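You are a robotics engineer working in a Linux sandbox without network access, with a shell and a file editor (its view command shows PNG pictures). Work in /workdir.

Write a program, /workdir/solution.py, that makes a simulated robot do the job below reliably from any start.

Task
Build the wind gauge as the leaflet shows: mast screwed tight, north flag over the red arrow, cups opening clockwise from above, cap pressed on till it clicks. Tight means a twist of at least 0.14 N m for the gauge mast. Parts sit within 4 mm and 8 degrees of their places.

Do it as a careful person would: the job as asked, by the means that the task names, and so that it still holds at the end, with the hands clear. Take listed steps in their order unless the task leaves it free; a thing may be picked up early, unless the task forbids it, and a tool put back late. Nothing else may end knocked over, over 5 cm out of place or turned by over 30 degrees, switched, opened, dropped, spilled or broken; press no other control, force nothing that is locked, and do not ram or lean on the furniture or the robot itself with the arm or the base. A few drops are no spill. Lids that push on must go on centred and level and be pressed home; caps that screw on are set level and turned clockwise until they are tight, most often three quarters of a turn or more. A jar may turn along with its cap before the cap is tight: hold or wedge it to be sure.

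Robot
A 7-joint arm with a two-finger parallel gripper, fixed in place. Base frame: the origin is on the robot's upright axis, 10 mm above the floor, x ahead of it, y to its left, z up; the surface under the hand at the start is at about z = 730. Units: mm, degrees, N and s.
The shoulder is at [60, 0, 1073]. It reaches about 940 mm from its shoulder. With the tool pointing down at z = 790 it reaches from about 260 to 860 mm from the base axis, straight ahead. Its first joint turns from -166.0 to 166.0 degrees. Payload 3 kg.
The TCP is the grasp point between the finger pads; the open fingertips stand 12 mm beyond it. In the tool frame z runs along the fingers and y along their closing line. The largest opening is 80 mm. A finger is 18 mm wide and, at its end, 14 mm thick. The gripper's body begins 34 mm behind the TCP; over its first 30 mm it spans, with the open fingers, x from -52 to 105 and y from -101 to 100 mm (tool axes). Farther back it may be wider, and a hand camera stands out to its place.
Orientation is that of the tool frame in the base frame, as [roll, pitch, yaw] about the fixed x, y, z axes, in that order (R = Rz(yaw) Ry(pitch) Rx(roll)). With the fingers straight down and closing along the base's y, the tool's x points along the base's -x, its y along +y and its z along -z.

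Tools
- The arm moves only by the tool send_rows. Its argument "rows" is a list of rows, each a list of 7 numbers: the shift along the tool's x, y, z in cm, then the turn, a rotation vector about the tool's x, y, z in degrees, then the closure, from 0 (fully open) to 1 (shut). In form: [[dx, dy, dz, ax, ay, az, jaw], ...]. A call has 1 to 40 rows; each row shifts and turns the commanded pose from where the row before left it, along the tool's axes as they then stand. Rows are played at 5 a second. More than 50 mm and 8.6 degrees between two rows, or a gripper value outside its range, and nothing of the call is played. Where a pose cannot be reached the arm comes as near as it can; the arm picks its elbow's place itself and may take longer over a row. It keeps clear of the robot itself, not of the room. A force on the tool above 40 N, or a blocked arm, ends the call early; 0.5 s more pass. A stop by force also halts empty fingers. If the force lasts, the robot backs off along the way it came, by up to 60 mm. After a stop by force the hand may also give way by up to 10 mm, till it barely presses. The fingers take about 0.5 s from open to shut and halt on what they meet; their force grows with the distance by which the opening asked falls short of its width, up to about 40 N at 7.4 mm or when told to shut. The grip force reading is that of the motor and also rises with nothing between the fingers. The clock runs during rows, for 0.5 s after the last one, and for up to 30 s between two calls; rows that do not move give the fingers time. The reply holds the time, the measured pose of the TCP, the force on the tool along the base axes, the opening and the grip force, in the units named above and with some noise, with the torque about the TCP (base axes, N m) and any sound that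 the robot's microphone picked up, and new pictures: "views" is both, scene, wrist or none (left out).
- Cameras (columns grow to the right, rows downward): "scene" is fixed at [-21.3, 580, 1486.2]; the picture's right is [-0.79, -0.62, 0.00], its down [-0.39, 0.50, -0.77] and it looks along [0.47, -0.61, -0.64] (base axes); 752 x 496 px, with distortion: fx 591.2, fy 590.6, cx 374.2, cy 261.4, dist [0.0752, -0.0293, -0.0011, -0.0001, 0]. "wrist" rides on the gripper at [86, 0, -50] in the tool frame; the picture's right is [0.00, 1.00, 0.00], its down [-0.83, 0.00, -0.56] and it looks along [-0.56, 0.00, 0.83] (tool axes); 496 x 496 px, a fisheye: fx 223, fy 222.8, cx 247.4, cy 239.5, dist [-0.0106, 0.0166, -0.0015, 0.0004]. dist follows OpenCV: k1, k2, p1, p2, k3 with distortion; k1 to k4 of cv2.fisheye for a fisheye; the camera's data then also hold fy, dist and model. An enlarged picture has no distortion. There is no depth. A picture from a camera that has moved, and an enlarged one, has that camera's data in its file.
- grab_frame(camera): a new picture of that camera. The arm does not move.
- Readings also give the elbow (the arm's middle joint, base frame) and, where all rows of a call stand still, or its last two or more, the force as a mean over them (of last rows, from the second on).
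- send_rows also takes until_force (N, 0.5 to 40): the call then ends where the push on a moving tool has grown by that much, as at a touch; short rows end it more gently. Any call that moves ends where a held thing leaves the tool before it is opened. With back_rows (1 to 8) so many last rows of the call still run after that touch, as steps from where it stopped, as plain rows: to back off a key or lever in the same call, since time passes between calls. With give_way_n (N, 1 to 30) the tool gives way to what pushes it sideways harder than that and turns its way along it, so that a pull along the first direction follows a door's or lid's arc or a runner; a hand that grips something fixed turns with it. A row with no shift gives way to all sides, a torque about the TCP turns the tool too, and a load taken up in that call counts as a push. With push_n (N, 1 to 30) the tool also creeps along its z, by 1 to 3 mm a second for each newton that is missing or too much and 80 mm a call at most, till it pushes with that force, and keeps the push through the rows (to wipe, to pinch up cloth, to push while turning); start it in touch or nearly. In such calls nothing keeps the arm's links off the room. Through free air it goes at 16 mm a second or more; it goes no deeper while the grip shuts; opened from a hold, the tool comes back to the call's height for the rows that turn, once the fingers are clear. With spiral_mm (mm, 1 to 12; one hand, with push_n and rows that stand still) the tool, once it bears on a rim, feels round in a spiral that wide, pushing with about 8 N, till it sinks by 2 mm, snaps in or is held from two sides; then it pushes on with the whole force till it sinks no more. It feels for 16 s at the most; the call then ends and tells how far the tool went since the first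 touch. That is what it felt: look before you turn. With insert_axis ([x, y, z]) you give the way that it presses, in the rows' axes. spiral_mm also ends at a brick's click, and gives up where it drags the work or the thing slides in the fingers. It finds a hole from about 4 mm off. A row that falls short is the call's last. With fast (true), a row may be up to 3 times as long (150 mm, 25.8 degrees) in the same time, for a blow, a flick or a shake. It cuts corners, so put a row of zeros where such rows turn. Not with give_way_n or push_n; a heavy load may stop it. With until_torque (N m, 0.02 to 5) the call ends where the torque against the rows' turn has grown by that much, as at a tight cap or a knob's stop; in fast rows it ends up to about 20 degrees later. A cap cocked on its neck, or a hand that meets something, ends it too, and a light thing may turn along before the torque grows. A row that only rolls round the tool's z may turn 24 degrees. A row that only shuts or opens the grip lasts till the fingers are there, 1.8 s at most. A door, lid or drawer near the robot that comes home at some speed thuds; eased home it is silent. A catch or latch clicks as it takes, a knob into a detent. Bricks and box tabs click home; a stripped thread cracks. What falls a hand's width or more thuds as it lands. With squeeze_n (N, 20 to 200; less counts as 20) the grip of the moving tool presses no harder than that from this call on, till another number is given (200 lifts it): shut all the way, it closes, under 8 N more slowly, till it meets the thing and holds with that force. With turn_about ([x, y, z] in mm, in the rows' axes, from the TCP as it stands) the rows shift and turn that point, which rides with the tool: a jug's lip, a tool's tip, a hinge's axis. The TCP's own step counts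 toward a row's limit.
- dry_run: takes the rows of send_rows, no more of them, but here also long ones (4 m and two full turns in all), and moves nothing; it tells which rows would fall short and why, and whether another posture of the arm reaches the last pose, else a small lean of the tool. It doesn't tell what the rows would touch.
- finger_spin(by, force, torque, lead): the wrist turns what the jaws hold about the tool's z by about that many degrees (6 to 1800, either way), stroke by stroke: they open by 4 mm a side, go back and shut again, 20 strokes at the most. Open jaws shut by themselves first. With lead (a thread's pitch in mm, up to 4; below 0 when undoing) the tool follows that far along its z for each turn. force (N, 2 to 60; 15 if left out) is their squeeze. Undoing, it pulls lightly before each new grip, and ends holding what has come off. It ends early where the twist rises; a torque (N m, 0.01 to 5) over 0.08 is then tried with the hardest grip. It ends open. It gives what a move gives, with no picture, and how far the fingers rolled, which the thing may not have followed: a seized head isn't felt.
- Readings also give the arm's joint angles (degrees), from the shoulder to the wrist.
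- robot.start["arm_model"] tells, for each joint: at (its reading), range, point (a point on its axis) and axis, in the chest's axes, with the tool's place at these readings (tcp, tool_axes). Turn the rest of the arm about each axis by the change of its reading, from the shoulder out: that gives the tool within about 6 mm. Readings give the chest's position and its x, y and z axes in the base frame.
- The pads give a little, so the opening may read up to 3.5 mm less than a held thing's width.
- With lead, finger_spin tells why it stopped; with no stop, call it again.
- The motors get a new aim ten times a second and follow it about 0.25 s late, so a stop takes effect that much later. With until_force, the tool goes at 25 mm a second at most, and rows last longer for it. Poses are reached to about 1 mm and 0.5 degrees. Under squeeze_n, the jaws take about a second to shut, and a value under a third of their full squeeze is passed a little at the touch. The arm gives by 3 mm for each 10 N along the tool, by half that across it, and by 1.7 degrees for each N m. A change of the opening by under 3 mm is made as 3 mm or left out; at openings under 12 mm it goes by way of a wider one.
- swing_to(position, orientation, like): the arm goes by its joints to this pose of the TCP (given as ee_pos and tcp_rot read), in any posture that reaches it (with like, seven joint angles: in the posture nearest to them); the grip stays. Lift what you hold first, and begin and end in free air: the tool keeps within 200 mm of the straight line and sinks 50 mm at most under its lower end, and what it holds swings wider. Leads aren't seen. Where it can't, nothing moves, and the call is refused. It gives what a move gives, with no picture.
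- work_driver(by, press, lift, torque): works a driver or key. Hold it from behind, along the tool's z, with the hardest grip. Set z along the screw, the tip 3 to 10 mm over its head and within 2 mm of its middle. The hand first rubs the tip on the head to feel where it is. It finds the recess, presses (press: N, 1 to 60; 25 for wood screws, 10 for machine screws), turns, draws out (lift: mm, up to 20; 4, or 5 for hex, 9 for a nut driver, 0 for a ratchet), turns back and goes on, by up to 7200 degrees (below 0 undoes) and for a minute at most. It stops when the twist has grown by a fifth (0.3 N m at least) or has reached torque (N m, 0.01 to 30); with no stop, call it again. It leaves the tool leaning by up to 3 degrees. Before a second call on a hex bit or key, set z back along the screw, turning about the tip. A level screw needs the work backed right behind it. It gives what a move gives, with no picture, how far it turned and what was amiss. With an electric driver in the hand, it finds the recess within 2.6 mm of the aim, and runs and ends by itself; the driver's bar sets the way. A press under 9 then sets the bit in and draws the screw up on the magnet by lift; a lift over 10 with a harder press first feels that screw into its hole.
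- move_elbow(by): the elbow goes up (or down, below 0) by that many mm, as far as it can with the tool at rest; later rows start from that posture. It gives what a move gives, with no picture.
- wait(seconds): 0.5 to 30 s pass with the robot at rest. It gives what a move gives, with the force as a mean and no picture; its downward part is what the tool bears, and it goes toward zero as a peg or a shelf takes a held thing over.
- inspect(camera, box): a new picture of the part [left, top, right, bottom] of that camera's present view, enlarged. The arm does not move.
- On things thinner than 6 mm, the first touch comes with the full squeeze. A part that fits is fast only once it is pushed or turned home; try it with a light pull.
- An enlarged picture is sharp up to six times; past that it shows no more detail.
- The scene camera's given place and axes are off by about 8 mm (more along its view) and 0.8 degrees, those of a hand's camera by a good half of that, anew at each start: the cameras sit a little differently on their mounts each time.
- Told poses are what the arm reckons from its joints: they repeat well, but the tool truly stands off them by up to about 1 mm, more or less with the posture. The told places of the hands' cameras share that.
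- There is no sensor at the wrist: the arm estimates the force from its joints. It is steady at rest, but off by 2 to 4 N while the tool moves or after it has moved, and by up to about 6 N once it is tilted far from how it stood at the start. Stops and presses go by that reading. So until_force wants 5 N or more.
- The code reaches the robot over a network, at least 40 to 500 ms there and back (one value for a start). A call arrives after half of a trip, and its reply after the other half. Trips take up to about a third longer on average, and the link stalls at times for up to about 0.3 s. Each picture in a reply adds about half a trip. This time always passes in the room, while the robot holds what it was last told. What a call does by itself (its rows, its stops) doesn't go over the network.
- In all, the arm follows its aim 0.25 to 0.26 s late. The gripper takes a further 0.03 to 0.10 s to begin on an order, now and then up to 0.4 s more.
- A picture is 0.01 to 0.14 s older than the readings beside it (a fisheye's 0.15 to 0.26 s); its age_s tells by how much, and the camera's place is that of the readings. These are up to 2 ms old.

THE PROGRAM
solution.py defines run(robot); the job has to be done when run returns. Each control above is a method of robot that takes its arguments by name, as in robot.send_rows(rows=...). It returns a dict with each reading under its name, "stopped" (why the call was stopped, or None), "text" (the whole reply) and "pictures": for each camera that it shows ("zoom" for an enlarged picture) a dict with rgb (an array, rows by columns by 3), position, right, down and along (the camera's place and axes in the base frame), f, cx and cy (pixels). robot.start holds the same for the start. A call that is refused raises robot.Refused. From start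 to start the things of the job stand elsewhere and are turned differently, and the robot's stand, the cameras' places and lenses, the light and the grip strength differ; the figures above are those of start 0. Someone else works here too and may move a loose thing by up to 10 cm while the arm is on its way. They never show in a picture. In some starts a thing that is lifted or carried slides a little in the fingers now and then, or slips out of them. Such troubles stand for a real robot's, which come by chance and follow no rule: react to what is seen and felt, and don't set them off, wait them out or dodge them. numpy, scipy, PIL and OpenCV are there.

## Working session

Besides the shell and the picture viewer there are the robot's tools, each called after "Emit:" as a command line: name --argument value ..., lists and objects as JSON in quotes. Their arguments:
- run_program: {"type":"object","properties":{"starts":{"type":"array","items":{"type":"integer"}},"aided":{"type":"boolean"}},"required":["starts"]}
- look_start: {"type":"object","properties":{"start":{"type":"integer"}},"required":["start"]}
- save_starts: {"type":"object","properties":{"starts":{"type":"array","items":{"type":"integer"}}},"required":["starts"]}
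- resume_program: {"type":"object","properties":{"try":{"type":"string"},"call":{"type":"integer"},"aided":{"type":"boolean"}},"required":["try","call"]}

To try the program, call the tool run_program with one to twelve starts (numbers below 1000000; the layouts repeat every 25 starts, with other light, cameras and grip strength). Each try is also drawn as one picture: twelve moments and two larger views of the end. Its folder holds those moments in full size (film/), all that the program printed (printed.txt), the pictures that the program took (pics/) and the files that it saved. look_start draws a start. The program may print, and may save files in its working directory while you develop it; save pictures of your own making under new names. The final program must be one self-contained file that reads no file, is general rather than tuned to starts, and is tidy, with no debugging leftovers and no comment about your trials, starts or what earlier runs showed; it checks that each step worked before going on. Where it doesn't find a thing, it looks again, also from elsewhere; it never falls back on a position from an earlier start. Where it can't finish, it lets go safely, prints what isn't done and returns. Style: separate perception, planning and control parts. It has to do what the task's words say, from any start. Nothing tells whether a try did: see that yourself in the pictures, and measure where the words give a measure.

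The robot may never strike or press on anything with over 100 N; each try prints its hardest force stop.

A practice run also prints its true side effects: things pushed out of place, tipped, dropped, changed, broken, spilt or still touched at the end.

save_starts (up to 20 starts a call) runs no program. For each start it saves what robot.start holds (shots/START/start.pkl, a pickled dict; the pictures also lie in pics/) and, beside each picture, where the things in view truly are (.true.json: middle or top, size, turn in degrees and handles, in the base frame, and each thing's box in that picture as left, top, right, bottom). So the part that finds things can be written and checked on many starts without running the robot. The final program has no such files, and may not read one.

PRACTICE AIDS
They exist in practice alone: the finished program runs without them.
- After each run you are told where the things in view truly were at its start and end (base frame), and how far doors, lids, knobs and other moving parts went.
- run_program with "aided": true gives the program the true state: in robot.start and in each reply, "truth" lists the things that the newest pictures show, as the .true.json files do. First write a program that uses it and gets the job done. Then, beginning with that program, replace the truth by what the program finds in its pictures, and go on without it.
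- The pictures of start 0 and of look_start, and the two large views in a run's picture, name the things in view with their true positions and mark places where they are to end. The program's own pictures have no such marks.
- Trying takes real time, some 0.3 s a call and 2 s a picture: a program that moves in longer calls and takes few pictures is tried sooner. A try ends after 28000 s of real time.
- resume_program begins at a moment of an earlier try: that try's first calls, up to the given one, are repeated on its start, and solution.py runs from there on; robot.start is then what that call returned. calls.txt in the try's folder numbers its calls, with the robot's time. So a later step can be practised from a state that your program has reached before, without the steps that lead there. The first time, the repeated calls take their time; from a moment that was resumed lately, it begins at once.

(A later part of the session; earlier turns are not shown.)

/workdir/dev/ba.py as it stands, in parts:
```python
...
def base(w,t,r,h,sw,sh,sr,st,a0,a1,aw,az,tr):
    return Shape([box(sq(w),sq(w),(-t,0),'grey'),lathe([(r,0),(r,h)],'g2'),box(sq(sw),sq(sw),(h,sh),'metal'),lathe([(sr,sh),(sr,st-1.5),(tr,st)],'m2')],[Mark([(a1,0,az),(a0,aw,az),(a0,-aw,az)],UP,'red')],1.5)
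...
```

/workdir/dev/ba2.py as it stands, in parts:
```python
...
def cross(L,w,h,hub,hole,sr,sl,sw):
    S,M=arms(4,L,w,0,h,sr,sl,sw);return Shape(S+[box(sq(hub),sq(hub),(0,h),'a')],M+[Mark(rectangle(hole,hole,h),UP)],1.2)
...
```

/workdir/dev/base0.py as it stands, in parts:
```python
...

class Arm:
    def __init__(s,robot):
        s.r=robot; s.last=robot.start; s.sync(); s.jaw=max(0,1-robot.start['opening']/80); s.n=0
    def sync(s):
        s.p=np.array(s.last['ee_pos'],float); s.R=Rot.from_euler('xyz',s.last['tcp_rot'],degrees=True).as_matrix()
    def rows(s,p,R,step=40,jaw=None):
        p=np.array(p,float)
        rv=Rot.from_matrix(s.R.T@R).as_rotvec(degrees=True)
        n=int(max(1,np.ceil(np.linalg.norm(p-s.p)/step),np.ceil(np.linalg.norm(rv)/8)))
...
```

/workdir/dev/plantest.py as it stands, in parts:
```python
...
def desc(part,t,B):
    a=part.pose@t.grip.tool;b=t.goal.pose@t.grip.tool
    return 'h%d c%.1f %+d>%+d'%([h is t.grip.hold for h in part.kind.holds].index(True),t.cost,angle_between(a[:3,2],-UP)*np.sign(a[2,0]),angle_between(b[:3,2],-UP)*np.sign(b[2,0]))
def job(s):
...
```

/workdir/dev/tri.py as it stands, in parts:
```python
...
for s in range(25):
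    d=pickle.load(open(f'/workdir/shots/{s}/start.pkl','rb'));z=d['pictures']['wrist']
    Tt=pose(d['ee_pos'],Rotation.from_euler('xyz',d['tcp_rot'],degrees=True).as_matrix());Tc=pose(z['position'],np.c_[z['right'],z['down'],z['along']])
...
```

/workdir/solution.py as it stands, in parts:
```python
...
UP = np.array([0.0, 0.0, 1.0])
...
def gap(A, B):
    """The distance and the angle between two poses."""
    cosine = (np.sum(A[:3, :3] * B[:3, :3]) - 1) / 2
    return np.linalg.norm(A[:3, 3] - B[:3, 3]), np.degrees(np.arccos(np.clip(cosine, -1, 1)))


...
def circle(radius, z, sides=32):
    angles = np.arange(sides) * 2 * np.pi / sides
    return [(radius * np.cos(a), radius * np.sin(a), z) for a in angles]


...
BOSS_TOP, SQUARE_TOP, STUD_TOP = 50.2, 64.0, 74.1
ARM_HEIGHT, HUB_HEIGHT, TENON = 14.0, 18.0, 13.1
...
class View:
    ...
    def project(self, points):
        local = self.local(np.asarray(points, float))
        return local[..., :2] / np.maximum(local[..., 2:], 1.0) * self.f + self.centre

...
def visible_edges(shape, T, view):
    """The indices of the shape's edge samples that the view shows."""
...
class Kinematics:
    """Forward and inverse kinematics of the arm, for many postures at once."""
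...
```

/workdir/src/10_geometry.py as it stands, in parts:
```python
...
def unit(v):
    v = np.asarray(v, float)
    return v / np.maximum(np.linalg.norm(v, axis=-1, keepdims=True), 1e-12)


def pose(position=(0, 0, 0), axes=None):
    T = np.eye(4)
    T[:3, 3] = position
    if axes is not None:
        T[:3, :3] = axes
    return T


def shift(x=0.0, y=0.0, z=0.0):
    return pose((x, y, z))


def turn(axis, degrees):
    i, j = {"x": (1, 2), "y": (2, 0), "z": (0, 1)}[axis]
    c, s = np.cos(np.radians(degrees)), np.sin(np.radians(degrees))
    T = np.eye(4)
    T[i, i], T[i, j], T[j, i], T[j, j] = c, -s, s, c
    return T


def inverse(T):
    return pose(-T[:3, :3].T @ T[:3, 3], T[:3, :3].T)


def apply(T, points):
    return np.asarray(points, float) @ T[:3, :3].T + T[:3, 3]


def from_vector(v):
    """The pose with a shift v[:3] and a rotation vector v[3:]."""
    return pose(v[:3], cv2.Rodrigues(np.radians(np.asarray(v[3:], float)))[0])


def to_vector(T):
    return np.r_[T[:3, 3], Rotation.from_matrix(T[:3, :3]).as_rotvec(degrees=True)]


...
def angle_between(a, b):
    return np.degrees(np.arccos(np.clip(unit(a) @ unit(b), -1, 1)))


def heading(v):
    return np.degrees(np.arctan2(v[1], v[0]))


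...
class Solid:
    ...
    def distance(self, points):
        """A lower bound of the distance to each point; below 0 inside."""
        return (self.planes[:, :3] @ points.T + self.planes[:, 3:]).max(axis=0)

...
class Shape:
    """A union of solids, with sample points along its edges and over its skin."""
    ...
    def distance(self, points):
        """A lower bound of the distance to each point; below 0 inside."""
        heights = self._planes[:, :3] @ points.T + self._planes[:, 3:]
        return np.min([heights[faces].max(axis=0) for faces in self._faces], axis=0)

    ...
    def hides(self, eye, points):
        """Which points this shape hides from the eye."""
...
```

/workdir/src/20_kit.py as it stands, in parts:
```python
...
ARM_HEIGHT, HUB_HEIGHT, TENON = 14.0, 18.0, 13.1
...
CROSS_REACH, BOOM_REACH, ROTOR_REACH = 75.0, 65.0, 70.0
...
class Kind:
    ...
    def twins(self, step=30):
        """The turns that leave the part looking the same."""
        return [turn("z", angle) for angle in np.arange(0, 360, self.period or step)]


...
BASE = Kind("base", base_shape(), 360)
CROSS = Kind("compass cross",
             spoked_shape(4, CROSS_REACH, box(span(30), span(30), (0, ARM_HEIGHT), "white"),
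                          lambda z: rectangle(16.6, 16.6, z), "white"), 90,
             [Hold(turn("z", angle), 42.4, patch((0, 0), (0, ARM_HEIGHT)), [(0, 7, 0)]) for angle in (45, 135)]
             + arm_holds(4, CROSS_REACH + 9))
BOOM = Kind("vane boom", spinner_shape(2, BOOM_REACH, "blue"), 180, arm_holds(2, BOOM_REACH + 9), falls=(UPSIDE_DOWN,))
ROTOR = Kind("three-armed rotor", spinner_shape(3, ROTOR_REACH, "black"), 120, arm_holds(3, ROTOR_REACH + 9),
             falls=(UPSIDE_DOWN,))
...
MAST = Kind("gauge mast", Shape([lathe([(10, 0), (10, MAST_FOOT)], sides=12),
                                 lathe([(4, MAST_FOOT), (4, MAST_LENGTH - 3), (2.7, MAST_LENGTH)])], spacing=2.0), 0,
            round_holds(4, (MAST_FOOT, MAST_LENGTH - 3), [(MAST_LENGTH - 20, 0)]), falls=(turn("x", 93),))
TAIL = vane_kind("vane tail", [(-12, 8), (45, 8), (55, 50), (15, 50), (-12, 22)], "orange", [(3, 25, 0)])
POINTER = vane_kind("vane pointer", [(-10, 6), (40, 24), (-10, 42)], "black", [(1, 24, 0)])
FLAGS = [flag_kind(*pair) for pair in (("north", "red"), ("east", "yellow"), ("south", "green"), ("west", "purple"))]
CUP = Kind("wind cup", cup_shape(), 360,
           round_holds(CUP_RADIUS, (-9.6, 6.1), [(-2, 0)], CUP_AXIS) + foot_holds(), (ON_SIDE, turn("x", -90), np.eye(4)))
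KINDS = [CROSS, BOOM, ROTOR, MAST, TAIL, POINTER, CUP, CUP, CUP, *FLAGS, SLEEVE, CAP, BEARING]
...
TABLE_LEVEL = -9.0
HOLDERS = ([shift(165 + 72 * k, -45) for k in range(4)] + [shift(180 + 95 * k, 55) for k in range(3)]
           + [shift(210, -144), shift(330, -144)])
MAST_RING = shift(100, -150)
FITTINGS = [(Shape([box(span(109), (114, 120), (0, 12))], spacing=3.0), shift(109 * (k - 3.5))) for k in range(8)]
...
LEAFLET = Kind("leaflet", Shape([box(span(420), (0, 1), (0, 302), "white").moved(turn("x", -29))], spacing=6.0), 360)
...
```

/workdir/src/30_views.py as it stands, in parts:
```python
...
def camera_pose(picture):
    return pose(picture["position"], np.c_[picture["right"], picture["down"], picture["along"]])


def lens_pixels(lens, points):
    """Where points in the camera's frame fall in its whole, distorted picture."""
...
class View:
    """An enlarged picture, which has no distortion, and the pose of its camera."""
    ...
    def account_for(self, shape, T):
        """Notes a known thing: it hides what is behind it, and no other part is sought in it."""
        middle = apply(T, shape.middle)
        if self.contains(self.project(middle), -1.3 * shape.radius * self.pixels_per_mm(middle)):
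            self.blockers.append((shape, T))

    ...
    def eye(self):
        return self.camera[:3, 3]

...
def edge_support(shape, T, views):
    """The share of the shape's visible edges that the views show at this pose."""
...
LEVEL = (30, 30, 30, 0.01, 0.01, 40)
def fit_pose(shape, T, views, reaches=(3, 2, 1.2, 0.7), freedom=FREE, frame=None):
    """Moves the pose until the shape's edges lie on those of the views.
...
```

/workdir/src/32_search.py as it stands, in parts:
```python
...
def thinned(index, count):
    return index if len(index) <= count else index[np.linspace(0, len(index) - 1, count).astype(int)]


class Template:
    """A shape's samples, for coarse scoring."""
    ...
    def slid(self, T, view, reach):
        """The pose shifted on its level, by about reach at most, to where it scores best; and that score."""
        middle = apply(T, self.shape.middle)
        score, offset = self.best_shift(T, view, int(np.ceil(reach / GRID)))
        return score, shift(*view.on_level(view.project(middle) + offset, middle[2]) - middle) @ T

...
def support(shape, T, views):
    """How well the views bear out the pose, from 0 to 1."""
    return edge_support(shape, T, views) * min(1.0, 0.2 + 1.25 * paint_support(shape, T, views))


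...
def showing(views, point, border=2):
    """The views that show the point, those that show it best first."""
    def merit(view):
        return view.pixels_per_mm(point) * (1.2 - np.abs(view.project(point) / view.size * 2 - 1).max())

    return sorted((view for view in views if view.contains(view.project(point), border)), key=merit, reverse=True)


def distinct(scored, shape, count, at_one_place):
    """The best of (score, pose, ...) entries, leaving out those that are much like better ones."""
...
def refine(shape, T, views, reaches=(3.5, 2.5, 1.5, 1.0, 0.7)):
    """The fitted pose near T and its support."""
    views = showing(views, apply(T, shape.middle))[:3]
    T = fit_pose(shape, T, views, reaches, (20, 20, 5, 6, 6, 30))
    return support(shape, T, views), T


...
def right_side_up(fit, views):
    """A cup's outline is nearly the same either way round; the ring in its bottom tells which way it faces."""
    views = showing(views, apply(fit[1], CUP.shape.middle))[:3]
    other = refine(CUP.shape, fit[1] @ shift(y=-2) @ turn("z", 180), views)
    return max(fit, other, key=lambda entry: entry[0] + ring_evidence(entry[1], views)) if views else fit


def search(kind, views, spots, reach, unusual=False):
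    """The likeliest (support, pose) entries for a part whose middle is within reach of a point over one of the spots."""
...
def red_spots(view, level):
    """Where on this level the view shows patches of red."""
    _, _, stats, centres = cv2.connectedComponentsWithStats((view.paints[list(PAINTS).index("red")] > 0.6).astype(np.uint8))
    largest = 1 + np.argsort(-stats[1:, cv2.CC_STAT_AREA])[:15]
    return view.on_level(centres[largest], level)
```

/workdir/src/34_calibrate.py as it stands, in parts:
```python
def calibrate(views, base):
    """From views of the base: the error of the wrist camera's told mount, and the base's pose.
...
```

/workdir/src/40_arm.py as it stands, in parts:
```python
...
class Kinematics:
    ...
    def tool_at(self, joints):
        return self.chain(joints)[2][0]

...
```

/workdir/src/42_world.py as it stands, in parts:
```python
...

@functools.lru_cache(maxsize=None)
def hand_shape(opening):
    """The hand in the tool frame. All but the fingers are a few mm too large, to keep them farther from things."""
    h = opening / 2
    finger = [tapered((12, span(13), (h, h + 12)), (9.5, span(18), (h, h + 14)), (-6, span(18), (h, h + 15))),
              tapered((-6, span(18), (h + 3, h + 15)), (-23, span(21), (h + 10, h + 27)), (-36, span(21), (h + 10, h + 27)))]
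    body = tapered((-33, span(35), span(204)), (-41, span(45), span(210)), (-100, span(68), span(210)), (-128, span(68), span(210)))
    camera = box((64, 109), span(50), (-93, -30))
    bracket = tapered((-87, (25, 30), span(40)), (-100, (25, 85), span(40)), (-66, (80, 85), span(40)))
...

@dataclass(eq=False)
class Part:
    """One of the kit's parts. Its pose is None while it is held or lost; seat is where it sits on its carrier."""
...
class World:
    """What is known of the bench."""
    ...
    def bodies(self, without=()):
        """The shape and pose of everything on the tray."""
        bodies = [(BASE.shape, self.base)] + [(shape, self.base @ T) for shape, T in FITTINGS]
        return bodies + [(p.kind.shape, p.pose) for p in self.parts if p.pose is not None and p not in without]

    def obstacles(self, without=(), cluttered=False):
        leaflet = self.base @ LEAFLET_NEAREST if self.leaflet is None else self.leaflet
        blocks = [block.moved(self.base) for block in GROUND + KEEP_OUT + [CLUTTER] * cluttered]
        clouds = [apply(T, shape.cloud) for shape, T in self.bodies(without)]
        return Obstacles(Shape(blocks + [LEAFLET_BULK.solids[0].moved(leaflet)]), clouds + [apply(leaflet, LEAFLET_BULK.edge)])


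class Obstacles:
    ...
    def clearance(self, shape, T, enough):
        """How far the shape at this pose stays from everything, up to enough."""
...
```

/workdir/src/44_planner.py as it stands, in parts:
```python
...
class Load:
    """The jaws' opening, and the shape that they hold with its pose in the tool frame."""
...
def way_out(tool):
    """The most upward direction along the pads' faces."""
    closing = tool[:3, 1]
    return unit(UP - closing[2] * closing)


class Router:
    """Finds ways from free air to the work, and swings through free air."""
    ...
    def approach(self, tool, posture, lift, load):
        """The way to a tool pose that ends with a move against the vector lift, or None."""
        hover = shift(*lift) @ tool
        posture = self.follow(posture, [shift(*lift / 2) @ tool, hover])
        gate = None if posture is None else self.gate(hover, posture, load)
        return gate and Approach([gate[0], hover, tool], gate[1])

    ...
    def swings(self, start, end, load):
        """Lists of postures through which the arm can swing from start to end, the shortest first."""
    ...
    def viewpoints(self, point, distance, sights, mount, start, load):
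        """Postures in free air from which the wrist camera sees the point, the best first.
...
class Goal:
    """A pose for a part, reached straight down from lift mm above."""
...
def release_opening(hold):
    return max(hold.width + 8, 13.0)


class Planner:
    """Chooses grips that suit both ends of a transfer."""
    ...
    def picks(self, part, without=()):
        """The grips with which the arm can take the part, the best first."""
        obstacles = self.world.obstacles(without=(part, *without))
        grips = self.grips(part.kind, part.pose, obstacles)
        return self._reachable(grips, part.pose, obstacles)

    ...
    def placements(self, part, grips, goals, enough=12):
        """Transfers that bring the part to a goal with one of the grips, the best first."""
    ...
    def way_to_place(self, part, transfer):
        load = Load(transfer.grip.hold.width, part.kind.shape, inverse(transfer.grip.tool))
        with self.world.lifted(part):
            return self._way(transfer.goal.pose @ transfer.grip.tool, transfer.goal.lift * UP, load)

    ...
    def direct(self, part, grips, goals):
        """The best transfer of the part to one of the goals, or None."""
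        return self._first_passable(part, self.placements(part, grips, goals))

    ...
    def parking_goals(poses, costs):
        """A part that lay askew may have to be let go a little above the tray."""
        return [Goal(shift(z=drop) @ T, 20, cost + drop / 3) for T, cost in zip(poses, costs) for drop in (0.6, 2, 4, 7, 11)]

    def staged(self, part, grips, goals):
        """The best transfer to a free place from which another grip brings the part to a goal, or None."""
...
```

```bash
cd /workdir && cat > src/50_control.py <<'EOF'


# =============================================================================
# Control: the arm and the cameras
# =============================================================================

class Setback(Exception):
    """A step has not gone as planned."""


class Arm:
    """The robot's moves, in poses of the base frame, and its newest readings."""
    ROW_TIME, MOST_ROWS = 0.2, 40

    def __init__(self, robot):
        self.robot = robot
        self._read(robot.start)
        self.closure = self._closure(self.opening)

    def _read(self, reply):
        self.tool = pose(reply["ee_pos"], Rotation.from_euler("xyz", reply["tcp_rot"], degrees=True).as_matrix())
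        self.joints = np.array(reply["joint angles"], float)
        self.force = np.array(reply["force"], float)
        self.torque = np.array(reply["torque"], float)
        self.opening = reply["opening"]
        self.stopped = reply.get("stopped")
        self.text = reply.get("text", "")

    @staticmethod
    def _closure(opening):
        return float(np.clip(1 - opening / 80, 0, 1))

    def play(self, rows, **options):
        """Plays rows of shifts in mm and turns; tells whether they were stopped."""
        rows = [[*(float(v) / 10 for v in row[:3]), *map(float, row[3:]), self.closure] for row in rows]
        for first in range(0, len(rows), self.MOST_ROWS):
            self._read(self.robot.send_rows(rows=rows[first:first + self.MOST_ROWS], **options))
            if self.stopped:
                break
        return bool(self.stopped)

    def glide(self, *targets, speed, **options):
        """Moves the tool along straight lines; tells whether it was stopped."""
        rows, here = [], self.tool
        for target in targets:
            change = to_vector(inverse(here) @ target)
            count = int(max(np.linalg.norm(change[:3]) / (speed * self.ROW_TIME), np.linalg.norm(change[3:]) / 4)) + 1
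            steps = [from_vector(change * k / count) for k in range(count + 1)]
            rows += [to_vector(inverse(a) @ b) for a, b in zip(steps, steps[1:])]
            here = target
        return self.play(rows, **options)

    def feel(self, *targets, speed=25, force=9):
        """Moves slowly until the tool meets something; tells whether it did."""
        return self.glide(*targets, speed=speed, until_force=force)

    def swing(self, tool, posture):
        angles = Rotation.from_matrix(tool[:3, :3]).as_euler("xyz", degrees=True)
        self._read(self.robot.swing_to(position=tool[:3, 3].tolist(), orientation=angles.tolist(), like=posture.tolist()))

    def set_opening(self, opening, squeeze=200.0):
        self.closure = self._closure(opening)
        self.play([np.zeros(6)], squeeze_n=squeeze)

    def settle(self):
        self._read(self.robot.wait(seconds=0.5))

    def spin(self, **options):
        self._read(self.robot.finger_spin(**options))
        self.closure = self._closure(self.opening)


class Cameras:
    """Takes enlarged pictures."""

    def __init__(self, robot, arm):
        self.robot, self.arm = robot, arm
        self.lenses = robot.start["pictures"]
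        self.told_mount = inverse(arm.tool) @ camera_pose(self.lenses["wrist"])
        self.error = np.eye(4)

    @property
    def mount(self):
        return self.told_mount @ self.error

    def scene(self):
        height, width = self.lenses["scene"]["rgb"].shape[:2]
        picture = self.robot.inspect(camera="scene", box=[0, 0, width, height])["pictures"]["zoom"]
        return View(picture, camera_pose(picture))

    def wrist(self, point, radius):
        """A view of the ball about the point."""
        lens = self.lenses["wrist"]
        centre = apply(inverse(self.arm.tool @ self.mount), point)
        right = unit(np.cross((0, 1, 0), centre))
        down = np.cross(unit(centre), right)
        pixels = lens_pixels(lens, centre + radius * np.array([right, -right, down, -down]))
        size = np.array(lens["rgb"].shape[1::-1])
        window = np.r_[np.clip(pixels.min(axis=0), 0, size - 40), np.clip(pixels.max(axis=0), 40, size)]
        picture = self.robot.inspect(camera="wrist", box=window.round().astype(int).tolist())["pictures"]["zoom"]
        return View(picture, camera_pose(picture) @ self.error)


class Mover:
    """Carries out the router's ways, and keeps track of what the hand holds."""

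    def __init__(self, arm, router):
        self.arm, self.router = arm, router
        self.part = self.held = None

    @property
    def load(self):
        return Load(self.arm.opening, self.part and self.part.kind.shape, self.held)

    def withdraw(self):
        """Brings the hand into free air."""
        gate = self.router.gate(self.arm.tool, self.arm.joints, self.load)
        for _ in range(8):
            if gate is not None:
                break
            self.arm.feel(shift(*20 * way_out(self.arm.tool)) @ self.arm.tool)
            gate = self.router.gate(self.arm.tool, self.arm.joints, self.load)
        else:
            raise Setback("there is no clear way out for the hand")
        if gap(gate[0], self.arm.tool)[0] > 10 and self.arm.glide(gate[0], speed=60):
            raise Setback("the hand met something on its way out")

    def travel(self, posture):
        """Swings through free air to the posture."""
        self.withdraw()
        refused = 0
        while refused < 5:
            path = next(itertools.islice(self.router.swings(self.arm.joints, posture, self.load), refused, None), None)
            if path is None:
                break
            try:
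                for stop in path:
                    self.arm.swing(self.router.kinematics.tool_at(stop), stop)
                    if self.arm.stopped:
                        raise Setback("a swing was stopped")
                return
            except self.arm.robot.Refused:
                refused += 1
        raise NoWay("the arm has no way to a pose")

    def hover(self, approach):
        """Goes along the approach up to its last leg."""
        self.travel(approach.posture)
        if self.arm.feel(approach.poses[1]):
            raise Setback("the hand met something on its way in")
EOF
python3 - <<'EOF'
s=open('/workdir/src/50_control.py').read()
s=s.replace('''class Arm:''','''class NoWay(Setback):
    """The arm can't get to a pose."""


class Arm:''')
open('/workdir/src/50_control.py','w').write(s)
EOF
cat > src/36_locate.py <<'EOF'


LIKELY, SURE = 0.3, 0.5


def levelled(kind, fit, views):
    """The fit with the part set flat, where it is nearly so and the views bear that out as well."""
    score, T = fit
    middle = apply(T, kind.shape.middle)
    if not kind.period and abs(T[2, 2]) < 0.7:
        T = T @ turn("z", heading(T[2, :2]) - 90)
    ups = [T[:3, :3] @ (rest @ twin)[2, :3] for rest in kind.rests + kind.falls for twin in kind.twins(360)]
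    up = max(ups, key=lambda v: v[2])
    tilt = angle_between(up, UP)
    stands_on_tenon = kind.shape.low[2] < 0 and T[2, 2] > 0.7
    if np.radians(tilt) * kind.shape.radius < 5 and not stands_on_tenon:
        flat = from_vector(np.r_[middle, unit(np.cross(up, UP)) * tilt]) @ shift(*-middle) @ T
        views = showing(views, middle)[:3]
        flat = fit_pose(kind.shape, flat, views, (2, 1.2, 0.7), LEVEL)
        flat_score = support(kind.shape, flat, views)
        if flat_score > score - 0.03:
            return flat_score, flat
    return score, T


def homes(kind, base):
    """The poses in which the tray's fittings hold a part of this kind."""
    if kind is MAST:
        return [base @ MAST_RING]
    if kind in (TAIL, POINTER):
        return [base @ holder @ shift(z=ARM_HEIGHT) @ turn("z", yaw) for holder in HOLDERS for yaw in (0, 180)]
    return []


def locate(kind, views, guesses, spots, reach, plausible):
    """The best (support, pose) for a part: at one of the guessed poses, or else near one of the spots."""
    fits = [(0.0, None)]

    def best_with(more):
        fits.extend(fit for fit in more if plausible(fit[1]))
        return max(fits, key=lambda fit: fit[0])

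    tried = [refine(kind.shape, T, views) for T in guesses]
    best = best_with(right_side_up(fit, views) if kind is CUP else fit for fit in tried)
    if best[0] < SURE + 0.05:
        best = best_with(search(kind, views, spots, reach))
    if best[0] < SURE + 0.05:
        best = best_with(search(kind, views, spots, reach, unusual=True))
    return best if best[1] is None else levelled(kind, best, views)


def locate_leaflet(view, base):
    """The pose of the leaflet, which stands behind the tray, or None."""
    template = Template(LEAFLET.shape)
    guesses = [template.slid(base @ shift(0, y, TABLE_LEVEL) @ turn("z", yaw), view, 70)
               for y in range(150, 300, 15) for yaw in range(-30, 31)]
    poses = [fit_pose(LEAFLET.shape, T, [view], (12, 8, 4, 2), (30, 30, 0.01, 0.01, 0.01, 10))
             for _, T in distinct(guesses, LEAFLET.shape, 8, 8)]
    T = max(poses, key=lambda P: edge_support(LEAFLET.shape, P, [view]))
    return T if edge_support(LEAFLET.shape, T, [view]) > 0.4 else None


def locate_held(kind, held, tool, view):
    """The best (support, pose in the tool frame) for a held part, which may have slid or swung between the pads."""
    def fitted(T, slack):
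        T = fit_pose(kind.shape, tool @ T, [view], (1.5 * slack, slack, 0.7, 0.5),
                     (slack, 0.3, slack, 1, 5 * slack, 1), tool)
        return support(kind.shape, T, [view]), inverse(tool) @ T

    best = fitted(held, 1.0)
    if best[0] < SURE:
        down = -tool[:3, :3].T @ way_out(tool)
        others = [fitted(shift(*down * slide) @ turn("y", swing) @ held, 2.5)
                  for slide in (0, 4, 8, 13) for swing in (0, -8, 8, -18, 18, -30, 30)]
        other = max(others, key=lambda fit: fit[0])
        best = other if other[0] > best[0] + 0.04 else best
    return best
EOF
cat > src/52_scout.py <<'EOF'


# =============================================================================
# Control: looking for things
# =============================================================================

def find_base(arm, cameras, kinematics):
    """The base's rough pose, from the scene camera or else from the wrist camera swept over the bench."""
    level = arm.tool[2, 3] - 245

    def views():
        yield cameras.scene()
        start = arm.joints
        for swing in (0, 30, 60, -30):
            posture = start + (swing, 0, 0, -15, 0, 15, 0)
            arm.swing(kinematics.tool_at(posture), posture)
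            arm.settle()
            yield cameras.wrist(apply(arm.tool, (-50, 0, 330)), 300)
            yield cameras.scene()

    for view in views():
        fits = search(BASE, [view], red_spots(view, level), 55)
        if fits and fits[0][0] > 0.45:
            T = fits[0][1]
            return pose(T[:3, 3]) @ turn("z", heading(T[:3, 0]))
    raise Setback("the base is nowhere to be seen")


class Scout:
    """Moves the wrist camera about and keeps the world up to date."""

    def __init__(self, mover, cameras):
        self.mover, self.cameras = mover, cameras
        self.arm, self.router, self.world = mover.arm, mover.router, mover.router.world
        self.mistaken = []

    def picture(self, point, radius, without=()):
        """A view from where the hand is, in which the hand and the other known things are accounted for."""
        view = self.cameras.wrist(point, radius)
        view.blockers.append((hand_outline(round(self.arm.opening)), self.arm.tool))
        for shape, T in self.world.bodies(without):
            view.account_for(shape, T)
        return view

    def sights(self, point, pitch, bearing=0.0, loose=False):
        """Lines of sight near the one that leans by pitch, toward a bearing counted from the arm's; with their costs."""
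        outward = heading(point - self.router.kinematics.shoulder)

        def sight(lean, way):
            return (turn("z", outward + way) @ turn("y", -lean))[:3, 2] * -1

        wanted = sight(pitch, bearing)
        others = [sight(lean, way) for lean in range(12, 65, 12) for way in range(0, 360, 30)]
        return [(s, angle_between(s, wanted) / 12) for s in [wanted] + others if loose or angle_between(s, wanted) < 35]

    def look(self, point, radius, distance, sights, without=()):
        """A view of the ball about the point along one of the sights, or None if the arm reaches none."""
        self.mover.withdraw()
        for farther in (1, 1.2):
            postures = self.router.viewpoints(point, distance * farther, sights, self.cameras.mount, self.arm.joints, self.mover.load)
            for posture in itertools.islice(postures, 4):
                with contextlib.suppress(NoWay):
                    self.mover.travel(posture)
                    self.arm.settle()
                    return self.picture(point, radius, without)
        return None

    def views_of(self, part, T, pitch, radius, count, without=()):
        """Views of a part at this pose from well apart, in which little hides it."""
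        shape = part.kind.shape
        point, marks = apply(T, shape.middle), apply(T, thinned(shape.skin, 30))
        others = [(other, inverse(P)) for other, P in self.world.bodies((part,))
                  if np.linalg.norm((apply(P, other.middle) - point)[:2]) < 250 and apply(P, other.corners)[:, 2].max() > point[2] + 8]

        def hidden_share(sight):
            hidden = [other.hides(apply(back, point - 300 * sight), apply(back, marks)) for other, back in others]
            return np.any(hidden, axis=0).mean()

        sights = [(s, abs(angle_between(s, -UP) - pitch) / 15 + 5 * hidden_share(s)) for s, _ in self.sights(point, pitch, loose=True)]
        views = []
        for _ in range(count):
            view = self.look(point, radius, 290, sorted(sights, key=lambda s: s[1])[:36], (part, *without))
            if view is not None:
                views.append(view)
                sights = [(s, cost) for s, cost in sights if angle_between(s, point - view.eye) > 27]
        return views

    def measure_base(self):
        """Finds the base's exact pose and, with it, how the wrist camera truly sits."""
        point = apply(self.world.base, (0, 0, 30))
        view = self.look(point, 150, 400, self.sights(point, 20))
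        fits = search(BASE, [self._bare(view)], [self.world.base[:3, 3]], 70) if view else []
        if not fits or fits[0][0] < LIKELY:
            raise Setback("the base is not where the first look showed it")
        self.world.base = pose(fits[0][1][:3, 3]) @ turn("z", heading(fits[0][1][:3, 0]))
        point = apply(self.world.base, (0, 0, 30))
        views = [self.look(point, 92, 300, self.sights(point, pitch, bearing))
                 for pitch, bearing in ((45, 0), (42, 70), (25, 140), (25, -140), (42, -70))]
        views = [self._bare(view) for view in views if view]
        self.cameras.error, self.world.base = calibrate(views, self.world.base)
        show("base", views, BASE.shape, self.world.base, to_vector(self.cameras.error))  # dev
        if len(views) < 3 or edge_support(BASE.shape, self.world.base, views) < 0.4:
            raise Setback("the views of the base don't agree")

    @staticmethod
    def _bare(view):
        """The view with only the hand accounted for."""
        del view.blockers[1:]
        return view

    def measure_leaflet(self):
        point = apply(self.world.base, (0, 260, 100))
        view = self.look(point, 300, 480, self.sights(point, 45))
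        self.world.leaflet = view and locate_leaflet(view, self.world.base)
        show("leaflet", [view], LEAFLET.shape, self.world.leaflet)  # dev

    def _plausible(self, part):
        """A test of whether the part can be at a pose: on the bench, in nothing else, and not where it was sought in vain."""
        shape, others = part.kind.shape, self.world.bodies((part,))

        def test(T):
            points = apply(T, thinned(shape.skin, 100))
            lowest = apply(T, shape.corners)[:, 2].min() - self.world.base[2, 3]
            return (TABLE_LEVEL - 12 < lowest < 90
                    and all(np.mean(other.distance(apply(inverse(P), points)) < -1.5) < 0.3 for other, P in others)
                    and not any(kind is part.kind and np.linalg.norm(spot - apply(T, shape.middle)) < 15
                                for kind, spot in self.mistaken))

        return test

    def _take_stock(self, parts, views, spots):
        """Finds the parts in wide views, one after the other."""
        for part in parts:
            part.last_pose, part.pose = part.pose, None
        for part in parts:
            guesses = homes(part.kind, self.world.base) + [part.last_pose] * (part.last_pose is not None)
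            score, T = locate(part.kind, views, guesses, spots, 38, self._plausible(part))
            log("stock", part.kind.name, round(score, 2), T)  # dev
            if score > LIKELY:
                part.pose = T
                for view in views:
                    view.account_for(part.kind.shape, T)
        show_all("stock", views, self.world)  # dev

    def survey(self, pitch=0):
        """Looks over the whole bench for all the loose parts."""
        loose = [part for part in self.world.parts if not part.mounted and part is not self.mover.part]
        points = apply(self.world.base, [(x, -25, 10) for x in range(-380, 381, 190)])
        views = [self.look(point, 235, 430, self.sights(point, pitch), loose) for point in points[::-1]]
        spots = apply(self.world.base, [(x, y, 0) for x in range(-560, 561, 70) for y in range(-225, 200, 70)])
        self._take_stock(loose, [view for view in views if view], spots)

    def look_around(self, point):
        """Looks for the loose parts near a point, and for those that are lost."""
        loose = [part for part in self.world.parts if not part.mounted and part is not self.mover.part
                 and (part.pose is None or np.linalg.norm((part.middle - point)[:2]) < 130)]
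        point = np.r_[point[:2], self.world.base[2, 3]]
        view = self.look(point, 190, 400, self.sights(point, 0), loose)
        if view:
            self._take_stock(loose, [view], point + [(x, y, 0) for x in range(-105, 106, 70) for y in range(-105, 106, 70)])

    def examine(self, part):
        """Measures a loose part from near by; tells whether it is where it was thought to be."""
        views = self.views_of(part, part.pose, 25, max(70, part.kind.shape.radius + 20), 2)
        spot = np.r_[part.middle[:2], self.world.base[2, 3]]
        score, T = locate(part.kind, views, [part.pose], [spot], 30, self._plausible(part))
        show("examine " + part.kind.name, views, part.kind.shape, T, score)  # dev
        part.pose = T if score > SURE - 0.08 else None
        return part.pose is not None

    def pin_down(self, part):
        """Makes sure of a loose part's pose, looking ever more widely for it."""
        last = None if part.pose is None else part.middle
        if last is not None and self.examine(part):
            return
        searches = [functools.partial(self.look_around, last)] * (last is not None)
        for widen in searches + [self.survey, functools.partial(self.survey, 30)]:
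            widen()
            if part.pose is not None:
                spot = part.middle
                if self.examine(part):
                    return
                self.mistaken.append((part.kind, spot))
        self.mistaken.clear()
        raise Setback(f"the {part.kind.name} is nowhere to be seen")
EOF
python3 - <<'EOF'
s=open('/workdir/src/42_world.py').read()
s=s.replace('''@dataclass(eq=False)
class Part:''','''@functools.lru_cache(maxsize=None)
def hand_outline(opening):
    """What the wrist camera sees of the hand: the fingers and the body."""
    return Shape(hand_shape(opening).solids[:5])


@dataclass(eq=False)
class Part:''')
open('/workdir/src/42_world.py','w').write(s)
s=open('/workdir/src/52_scout.py').read()
s=s.replace('''        for part in parts:
            part.last_pose, part.pose = part.pose, None
        for part in parts:
            guesses = homes(part.kind, self.world.base) + [part.last_pose] * (part.last_pose is not None)
''','''        last_poses = [[] if part.pose is None else [part.pose] for part in parts]
        for part in parts:
            part.pose = None
        for part, last in zip(parts, last_poses):
            guesses = homes(part.kind, self.world.base) + last
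''')
open('/workdir/src/52_scout.py','w').write(s)
import pickle
print([round(pickle.load(open(f'/workdir/shots/{s}/start.pkl','rb'))['ee_pos'][2]) for s in range(25)])
EOF
```

```text
[989, 1106, 989, 1022, 1095, 986, 1088, 1052, 1043, 1048, 1101, 1068, 1077, 1107, 1022, 1084, 1058, 1053, 1002, 1001, 1091, 1024, 1025, 1050, 1013]
```

```bash
cd /workdir && python3 - <<'EOF'
s=open('/workdir/src/52_scout.py').read()
s=s.replace('''    level = arm.tool[2, 3] - 245

''','').replace('red_spots(view, level)','red_spots(view, BENCH_LEVEL)').replace('def find_base','BENCH_LEVEL = 745.0\n\n\ndef find_base')
open('/workdir/src/52_scout.py','w').write(s)
EOF
cat > src/54_handler.py <<'EOF'


# =============================================================================
# Control: taking parts and putting them in place
# =============================================================================

@dataclass
class Seat:
    """Where a part goes: its possible poses in its carrier's frame, and how far it slides in on its way there.

    A carrier of None stands for the base. drops are the heights above the seat at which the part may be let go.
    """
    carrier: Part
    poses: list
    depth: float
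    drops: tuple = (0,)


class Handler:
    """The hand's skills."""
    HEADROOM = 12.0

    def __init__(self, mover, scout, planner):
        self.mover, self.scout, self.planner = mover, scout, planner
        self.arm, self.world = mover.arm, scout.world

    def frame_of(self, carrier):
        return self.world.base if carrier is None else carrier.pose

    def goals(self, part, seat):
        return [Goal(shift(z=drop) @ self.frame_of(seat.carrier) @ T @ twin, seat.depth - drop + self.HEADROOM, drop / 20)
                for T in seat.poses for twin in part.kind.twins() for drop in seat.drops]

    def pick(self, part, transfer):
        """Takes the part and lifts it clear."""
        arm, grip, shape = self.arm, transfer.grip, part.kind.shape
        arm.set_opening(grip.opening)
        self.mover.hover(transfer.way_in)
        arm.settle()
        view = self.scout.picture((part.pose @ grip.tool)[:3, 3], min(shape.radius + 25, 60), (part,))
        T = fit_pose(shape, part.pose, [view], (3, 2, 1.2, 0.7), (2, 2, 0.3, 0.2, 0.2, 2))
        show("hover " + part.kind.name, [view], shape, T, support(shape, T, [view]), to_vector(inverse(part.pose) @ T))  # dev
        if support(shape, T, [view]) < LIKELY - 0.05:
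            raise Setback(f"the {part.kind.name} is no longer where it lay")
        part.pose = T
        self._lower_onto(part, T @ grip.tool)
        arm.set_opening(0, grip.hold.squeeze)
        log("shut", arm.opening, grip.hold.width, to_vector(inverse(T @ grip.tool) @ arm.tool))  # dev
        if not self._holds(grip.hold):
            arm.set_opening(grip.opening)
            raise Setback(f"the jaws missed the {part.kind.name}")
        self.mover.part, self.mover.held, part.pose = part, centred(inverse(arm.tool) @ T, grip.hold), None
        if arm.feel(shift(z=30) @ arm.tool, force=30):
            raise Setback(f"the {part.kind.name} is stuck")
        self.check_hold(part, grip)

    def _lower_onto(self, part, tool):
        """Lowers the open hand to the grip; where the fingertips have to go down to the tray, until they touch it."""
        arm, out = self.arm, way_out(tool)
        is_low = Load(arm.opening).clearance(self.world.obstacles((part,)), shift(*-2 * out) @ tool, 1.0) < 0
        if not arm.feel(shift(*4 * out) @ tool) and arm.feel(shift(*-2.5 * is_low * out) @ tool, speed=6, force=6):
            log("touched", to_vector(inverse(tool) @ arm.tool), arm.force)  # dev
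        if (arm.tool[:3, 3] - tool[:3, 3]) @ out > 3:
            raise Setback(f"the fingers met something above the {part.kind.name}")

    def _holds(self, hold):
        return hold.width - 4 < self.arm.opening < hold.width + 2.5

    def check_hold(self, part, grip):
        """Measures how the part lies in the hand, and returns the view in which it did."""
        arm, shape = self.arm, part.kind.shape
        arm.settle()
        point = (arm.tool @ self.mover.held)[:3, 3]
        view = self.scout.picture(0.7 * point + 0.3 * arm.tool[:3, 3], 35 + 0.45 * np.linalg.norm(self.mover.held[:3, 3]))
        score, held = locate_held(part.kind, self.mover.held, arm.tool, view)
        show("held " + part.kind.name, [view], shape, arm.tool @ held, score, to_vector(held @ inverse(self.mover.held)), arm.opening)  # dev
        if not self._holds(grip.hold) or score < LIKELY - 0.1:
            raise Setback(f"the {part.kind.name} has slipped")
        self.mover.held = held
        return view

    def carry(self, part, grip, goals):
        """Brings the held part over one of the goals, and returns that goal."""
        transfers = self.planner.placements(part, [replace(grip, tool=inverse(self.mover.held))], goals)
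        for transfer in transfers[:10]:
            way = self.planner.way_to_place(part, transfer)
            if way:
                with contextlib.suppress(NoWay):
                    self.mover.hover(way)
                    return transfer.goal
        raise Setback(f"the {part.kind.name} can't be brought to its place in this grip")

    def release(self, grip):
        """Opens the jaws and draws the fingers off the part."""
        arm, part = self.arm, self.mover.part
        part.pose = arm.tool @ self.mover.held
        self.mover.part = self.mover.held = None
        arm.set_opening(release_opening(grip.hold))
        arm.feel(shift(*25 * way_out(arm.tool)) @ arm.tool, force=15)

    def park(self, part, grip, goals):
        """Lays the held part down on the tray."""
        goal = self.carry(part, grip, goals)
        self.arm.feel(goal.pose @ inverse(self.mover.held), speed=15, force=6)
        self.release(grip)

    def sight_carrier(self, seat, view):
        """Corrects the carrier's pose by the view from the hand's place over the seat."""
        carrier, frame = seat.carrier, self.frame_of(seat.carrier)
        kind = BASE if carrier is None else carrier.kind
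        freedom = (0.4, 0.4, 0.2, 0.7, 0.7, 3) if kind in (BOOM, ROTOR) else (0.6, 0.6, 0.2, 0.01, 0.01, 0.3)
        view.blockers = [(shape, T) for shape, T in view.blockers if shape is not kind.shape]
        view.blockers.append((self.mover.part.kind.shape, self.arm.tool @ self.mover.held))
        T = fit_pose(kind.shape, frame, [view], (2, 1.2, 0.7, 0.5), freedom)
        show("carrier " + kind.name, [view], kind.shape, T, edge_support(kind.shape, T, [view]), to_vector(inverse(frame) @ T))  # dev
        return T if edge_support(kind.shape, T, [view]) > LIKELY else frame

    def insert(self, part, grip, seat):
        """Puts the held part into its seat."""
        arm = self.arm
        goal = self.carry(part, grip, self.goals(part, seat))
        view = self.check_hold(part, grip)
        target = self.sight_carrier(seat, view) @ inverse(self.frame_of(seat.carrier)) @ goal.pose @ inverse(self.mover.held)
        depth = goal.lift - self.HEADROOM
        for height in (6, 3.5, 1.5):
            arm.feel(shift(z=depth + height) @ target, speed=12)
            log("align", (arm.tool - target)[:3, 3], gap(arm.tool, target)[1], arm.force)  # dev
        arm.feel(shift(z=max(depth - 8, -1.5)) @ target, speed=6, force=6)
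        log("enter", (arm.tool - target)[:3, 3], arm.force, arm.stopped)  # dev
        if arm.stopped:
            arm.play([np.zeros(6)] * 5, push_n=8, spiral_mm=3, insert_axis=(-arm.tool[2, :3]).tolist())
            log("spiral", (arm.tool - target)[:3, 3], arm.force, arm.text[:400])  # dev
        left = (arm.tool - target)[2, 3]
        while left > 0:
            left = max(left - 30, -1.5)
            arm.feel(shift(z=left) @ target, speed=10 if left < 0 else 25, force=10)
            log("down", (arm.tool - target)[:3, 3], arm.force, arm.stopped)  # dev
            if arm.stopped:
                break
        self.check_hold(part, grip)
        log("seated", to_vector(inverse(goal.pose) @ arm.tool @ self.mover.held))  # dev


def centred(held, hold):
    """A part's pose in the hand once the closing pads have squared it up."""
    frame = held @ hold.frame
    normal = frame[:3, 1] * np.sign(frame[1, 1])
    squared = from_vector(np.r_[0, 0, 0, np.degrees(np.cross(normal, (0, 1, 0)))]) @ frame
    return shift(y=-squared[1, 3]) @ squared @ inverse(hold.frame)
EOF
cat > src/60_job.py <<'EOF'


# =============================================================================
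# The job
# =============================================================================

class Job:
    ATTEMPTS = 4

    def __init__(self, robot):
        self.arm = Arm(robot)
        cameras, kinematics = Cameras(robot, self.arm), Kinematics(robot.start)
        self.world = World(find_base(self.arm, cameras, kinematics))
        router = Router(kinematics, self.world)
        self.mover, self.planner = Mover(self.arm, router), Planner(router)
        self.scout = Scout(self.mover, cameras)
        self.handler = Handler(self.mover, self.scout, self.planner)

    def mount(self, part, seat):
        for _ in range(self.ATTEMPTS):
            transfer = None
            try:
                self.scout.pin_down(part)
                grips, goals = self.planner.picks(part), self.handler.goals(part, seat)
                transfer = self.planner.direct(part, grips, goals)
                if transfer is None:
                    transfer = self.planner.staged(part, grips, goals)
                    log("PLAN staged", part.kind.name, len(grips), describe(part, transfer))  # dev
                    if transfer is None:
                        return
                    self.handler.pick(part, transfer)
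                    self.handler.park(part, transfer.grip, self.planner.parking_goals([transfer.goal.pose], [0]))
                    continue
                log("PLAN direct", part.kind.name, len(grips), describe(part, transfer))  # dev
                self.handler.pick(part, transfer)
                self.handler.insert(part, transfer.grip, seat)
                if part.kind is MAST:
                    for _ in range(3):
                        self.arm.spin(by=1800, lead=1.25, torque=0.2)
                        log("spin", self.arm.text, (inverse(self.world.base) @ self.arm.tool @ self.mover.held)[:3, 3])  # dev
                self.handler.release(transfer.grip)
                T = min((g.pose for g in goals if g.cost == 0), key=lambda P: gap(P, part.pose)[1])
                part.pose = T
                views = self.scout.views_of(part, T, 45, max(50, part.kind.shape.radius + 15), 2)
                score, part.pose = refine(part.kind.shape, T, views)
                show("VERIFY " + part.kind.name, views, part.kind.shape, part.pose, score, to_vector(inverse(T) @ part.pose))  # dev
                part.mounted = True
                return
            except Setback as setback:
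                print("SETBACK", setback)
                if self.mover.part:
                    self.handler.release(transfer.grip)

    def build(self):
        world = self.world
        self.scout.measure_base()
        self.scout.measure_leaflet()
        self.scout.survey()
        cross, mast = world.part(CROSS), world.part(MAST)
        self.mount(cross, Seat(None, [shift(z=BOSS_TOP)], SQUARE_TOP - BOSS_TOP))
        self.mount(mast, Seat(None, [shift(z=SQUARE_TOP)], STUD_TOP - SQUARE_TOP))
        for k in (0, 2, 3, 1):
            self.mount(world.part(FLAGS[k]), Seat(None, [turn("z", -90 * k) @ shift(CROSS_REACH, 0, BOSS_TOP + ARM_HEIGHT)], TENON))


def run(robot):
    robot = Logged(robot)  # dev
    Job(robot).build()
EOF
cat > dev/hooks.py <<'EOF'


import os, pickle, time, builtins
np.set_printoptions(suppress=True, precision=2, linewidth=200)
_T0 = time.time(); _N = [0, 0]
def _fmt(a):
    if isinstance(a, np.ndarray) and a.shape == (4, 4): a = to_vector(a).round()
    if isinstance(a, np.ndarray): return '[' + ' '.join('%g' % round(float(x), 1) for x in a.ravel()) + ']'
    return '%.2f' % a if isinstance(a, float) else str(a)
def log(*a):
    open('log.txt', 'a').write('%d %d ' % (_N[1], time.time() - _T0) + ' '.join(map(_fmt, a)).replace('\n', ' / ') + '\n')
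def print(*a):
    log('PRINT', *a)
def _draw(view, items, text):
    im = view.rgb.copy()
    for shape, T in items:
        i = visible_edges(shape, T, view)
        for p in view.project(apply(T, shape.edge[i])): cv2.circle(im, tuple((p * 8).round().astype(int).tolist()), 6, (0, 255, 255), -1, cv2.LINE_AA, 3)
    cv2.putText(im, text, (3, 22), 0, .7, (0, 0, 0), 4); cv2.putText(im, text, (3, 22), 0, .7, (255, 255, 0), 2)
    return im
def _shape_id(shape):
    for k in KINDS + [BASE, LEAFLET]:
        if k.shape is shape: return k.name
    for j, (s, _) in enumerate(FITTINGS):
        if s is shape: return j
    return ('hand', round(shape.solids[0].corners[:, 1].min() * 2))
def _save(name, views, items, extra):
    os.makedirs('ov', exist_ok=True); _N[0] += 1
    log('#%d' % _N[0], name, *extra)
    views = [v for v in views if v]
    for j, v in enumerate(views):
        cv2.imwrite('ov/%03d_%d.jpg' % (_N[0], j), _draw(v, items, '%d %s' % (_N[0], name))[..., ::-1])
    pickle.dump(dict(name=name, items=[(_shape_id(s), T) for s, T in items], views=[dict(call=_CALL[id(v.rgb)], f=v.f, centre=v.centre, told=v.told, camera=v.camera, blockers=[(_shape_id(s), T) for s, T in v.blockers]) for v in views]), open('ov/%03d.pkl' % _N[0], 'wb'))
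def show(name, views, shape, T, *extra):
    _save(name, views, [] if T is None else [(shape, T)], extra)
def show_all(name, views, world):
    _save(name, views, [(p.kind.shape, p.pose) for p in world.parts if p.pose is not None], ())
def dump(world, *extra):
    os.makedirs('ov', exist_ok=True)
    pickle.dump((world.base, world.leaflet, [(p.pose, p.mounted) for p in world.parts], extra), open('ov/w%04d.pkl' % _N[1], 'wb'))
def describe(part, t):
    if t is None: return None
    a = part.pose @ t.grip.tool; b = t.goal.pose @ t.grip.tool
    return 'h%d c%.1f %+d>%+d' % ([h is t.grip.hold for h in part.kind.holds].index(True), t.cost, angle_between(a[:3, 2], -UP) * np.sign(a[2, 0]), angle_between(b[:3, 2], -UP) * np.sign(b[2, 0])) + ' tcp' + _fmt(t.grip.tool[:3, 3])
_CALL = {}
class Logged:
    def __init__(s, robot): s._r = robot; s.start = robot.start; s.Refused = robot.Refused
    def __getattr__(s, name):
        def call(**k):
            try: r = getattr(s._r, name)(**k)
            except s._r.Refused as e:
                log('REFUSED', name, e, np.array(k.get('like', []))); raise
            _N[1] += 1
            if 'zoom' in r.get('pictures', {}): _CALL[id(r['pictures']['zoom']['rgb'])] = _N[1]
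            kk = {a: (len(b), _fmt(np.sum(b, 0)[:6] * [10, 10, 10, 1, 1, 1])) if a == 'rows' else _fmt(np.array(b)) if isinstance(b, list) else b for a, b in k.items()}
            open('io.txt', 'a').write('%d %s %s -> %s\n' % (_N[1], name, kk, r['text'].replace('\n', ' / ')))
            if 'sound' in r['text'].lower() or 'heard' in r['text'].lower(): log('SOUND', [l for l in r['text'].split('\n') if 'sound' in l.lower() or 'heard' in l.lower()])
            return r
        return call
EOF
cat > dev/build.sh <<'EOF'
#!/bin/bash
# build.sh [final | extra dev file]
cd /workdir
if [ "$1" = final ]; then cat src/*.py | grep -v '# dev$' > solution.py; else cat src/*.py dev/hooks.py $1 > solution.py; fi
python3 -m py_compile solution.py
EOF
dev/build.sh
```

```text
(no output)
```

Emit:
run_program --starts '[11]'

```text
start 11: the program ran to its end; ended at 743 s after 315 calls; force stops 0; side effects: none; picture: runs/011_start11/film.png
truly, at the start (base frame, mm): compass cross middle [189.0, 634.0, 760.0], turned 140.0 degrees; north flag middle [660.0, -17.0, 759.0], turned 153.0 degrees; east flag middle [537.0, 515.0, 771.0], turned 136.0 degrees; south flag middle [677.0, 72.0, 759.0], turned 19.0 degrees; west flag middle [607.0, 111.0, 759.0], turned 24.0 degrees; brass bearing middle [333.0, 296.0, 758.0], turned 60.0 degrees; vane boom middle [112.0, 476.0, 762.0], turned 132.0 degrees; spacer sleeve middle [387.0, 349.0, 782.0], turned 146.0 degrees; three-armed rotor middle [334.0, 484.0, 762.0], turned 150.0 degrees; vane tail middle [547.0, 120.0, 785.0], turned -44.0 degrees; vane pointer middle [627.0, 42.0, 782.0], turned -44.0 degrees; wind cup middle [649.0, 302.0, 795.0], turned -44.0 degrees; wind cup middle [512.0, 69.0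, 764.0], turned 9.0 degrees; wind cup middle [778.0, 100.0, 764.0], turned -55.0 degrees; gauge mast middle [448.0, 209.0, 835.0], turned -44.0 degrees; mast cap middle [383.0, 275.0, 763.0], turned 69.0 degrees
truly, at the end (base frame, mm): compass cross middle [481.0, 388.0, 810.0], turned 135.0 degrees; north flag middle [534.0, 335.0, 831.0], turned -44.0 degrees; east flag middle [428.0, 335.0, 831.0], turned -134.0 degrees; south flag middle [428.0, 441.0, 831.0], turned -44.0 degrees; west flag middle [607.0, 111.0, 759.0], turned 24.0 degrees; brass bearing middle [334.0, 296.0, 758.0], turned 60.0 degrees; vane boom middle [112.0, 476.0, 762.0], turned 132.0 degrees; spacer sleeve middle [387.0, 349.0, 782.0], turned 146.0 degrees; three-armed rotor middle [334.0, 484.0, 762.0], turned 150.0 degrees; vane tail middle [547.0, 120.0, 785.0], turned -44.0 degrees; vane pointer middle [627.0, 42.0, 782.0], turned -45.0 degrees; wind cup middle [650.0, 303.0, 795.0], turned -44.0 degrees; wind cup middle [513.0, 69.0, 764.0], turned 9.0 degrees; wind cup middle [778.0, 100.0, 764.0], turned -55.0 degrees; gauge mast middle [481.0, 387.0, 899.0], turned -106.0 degrees; mast cap middle [383.0, 275.0, 763.0], turned 69.0 degrees
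```

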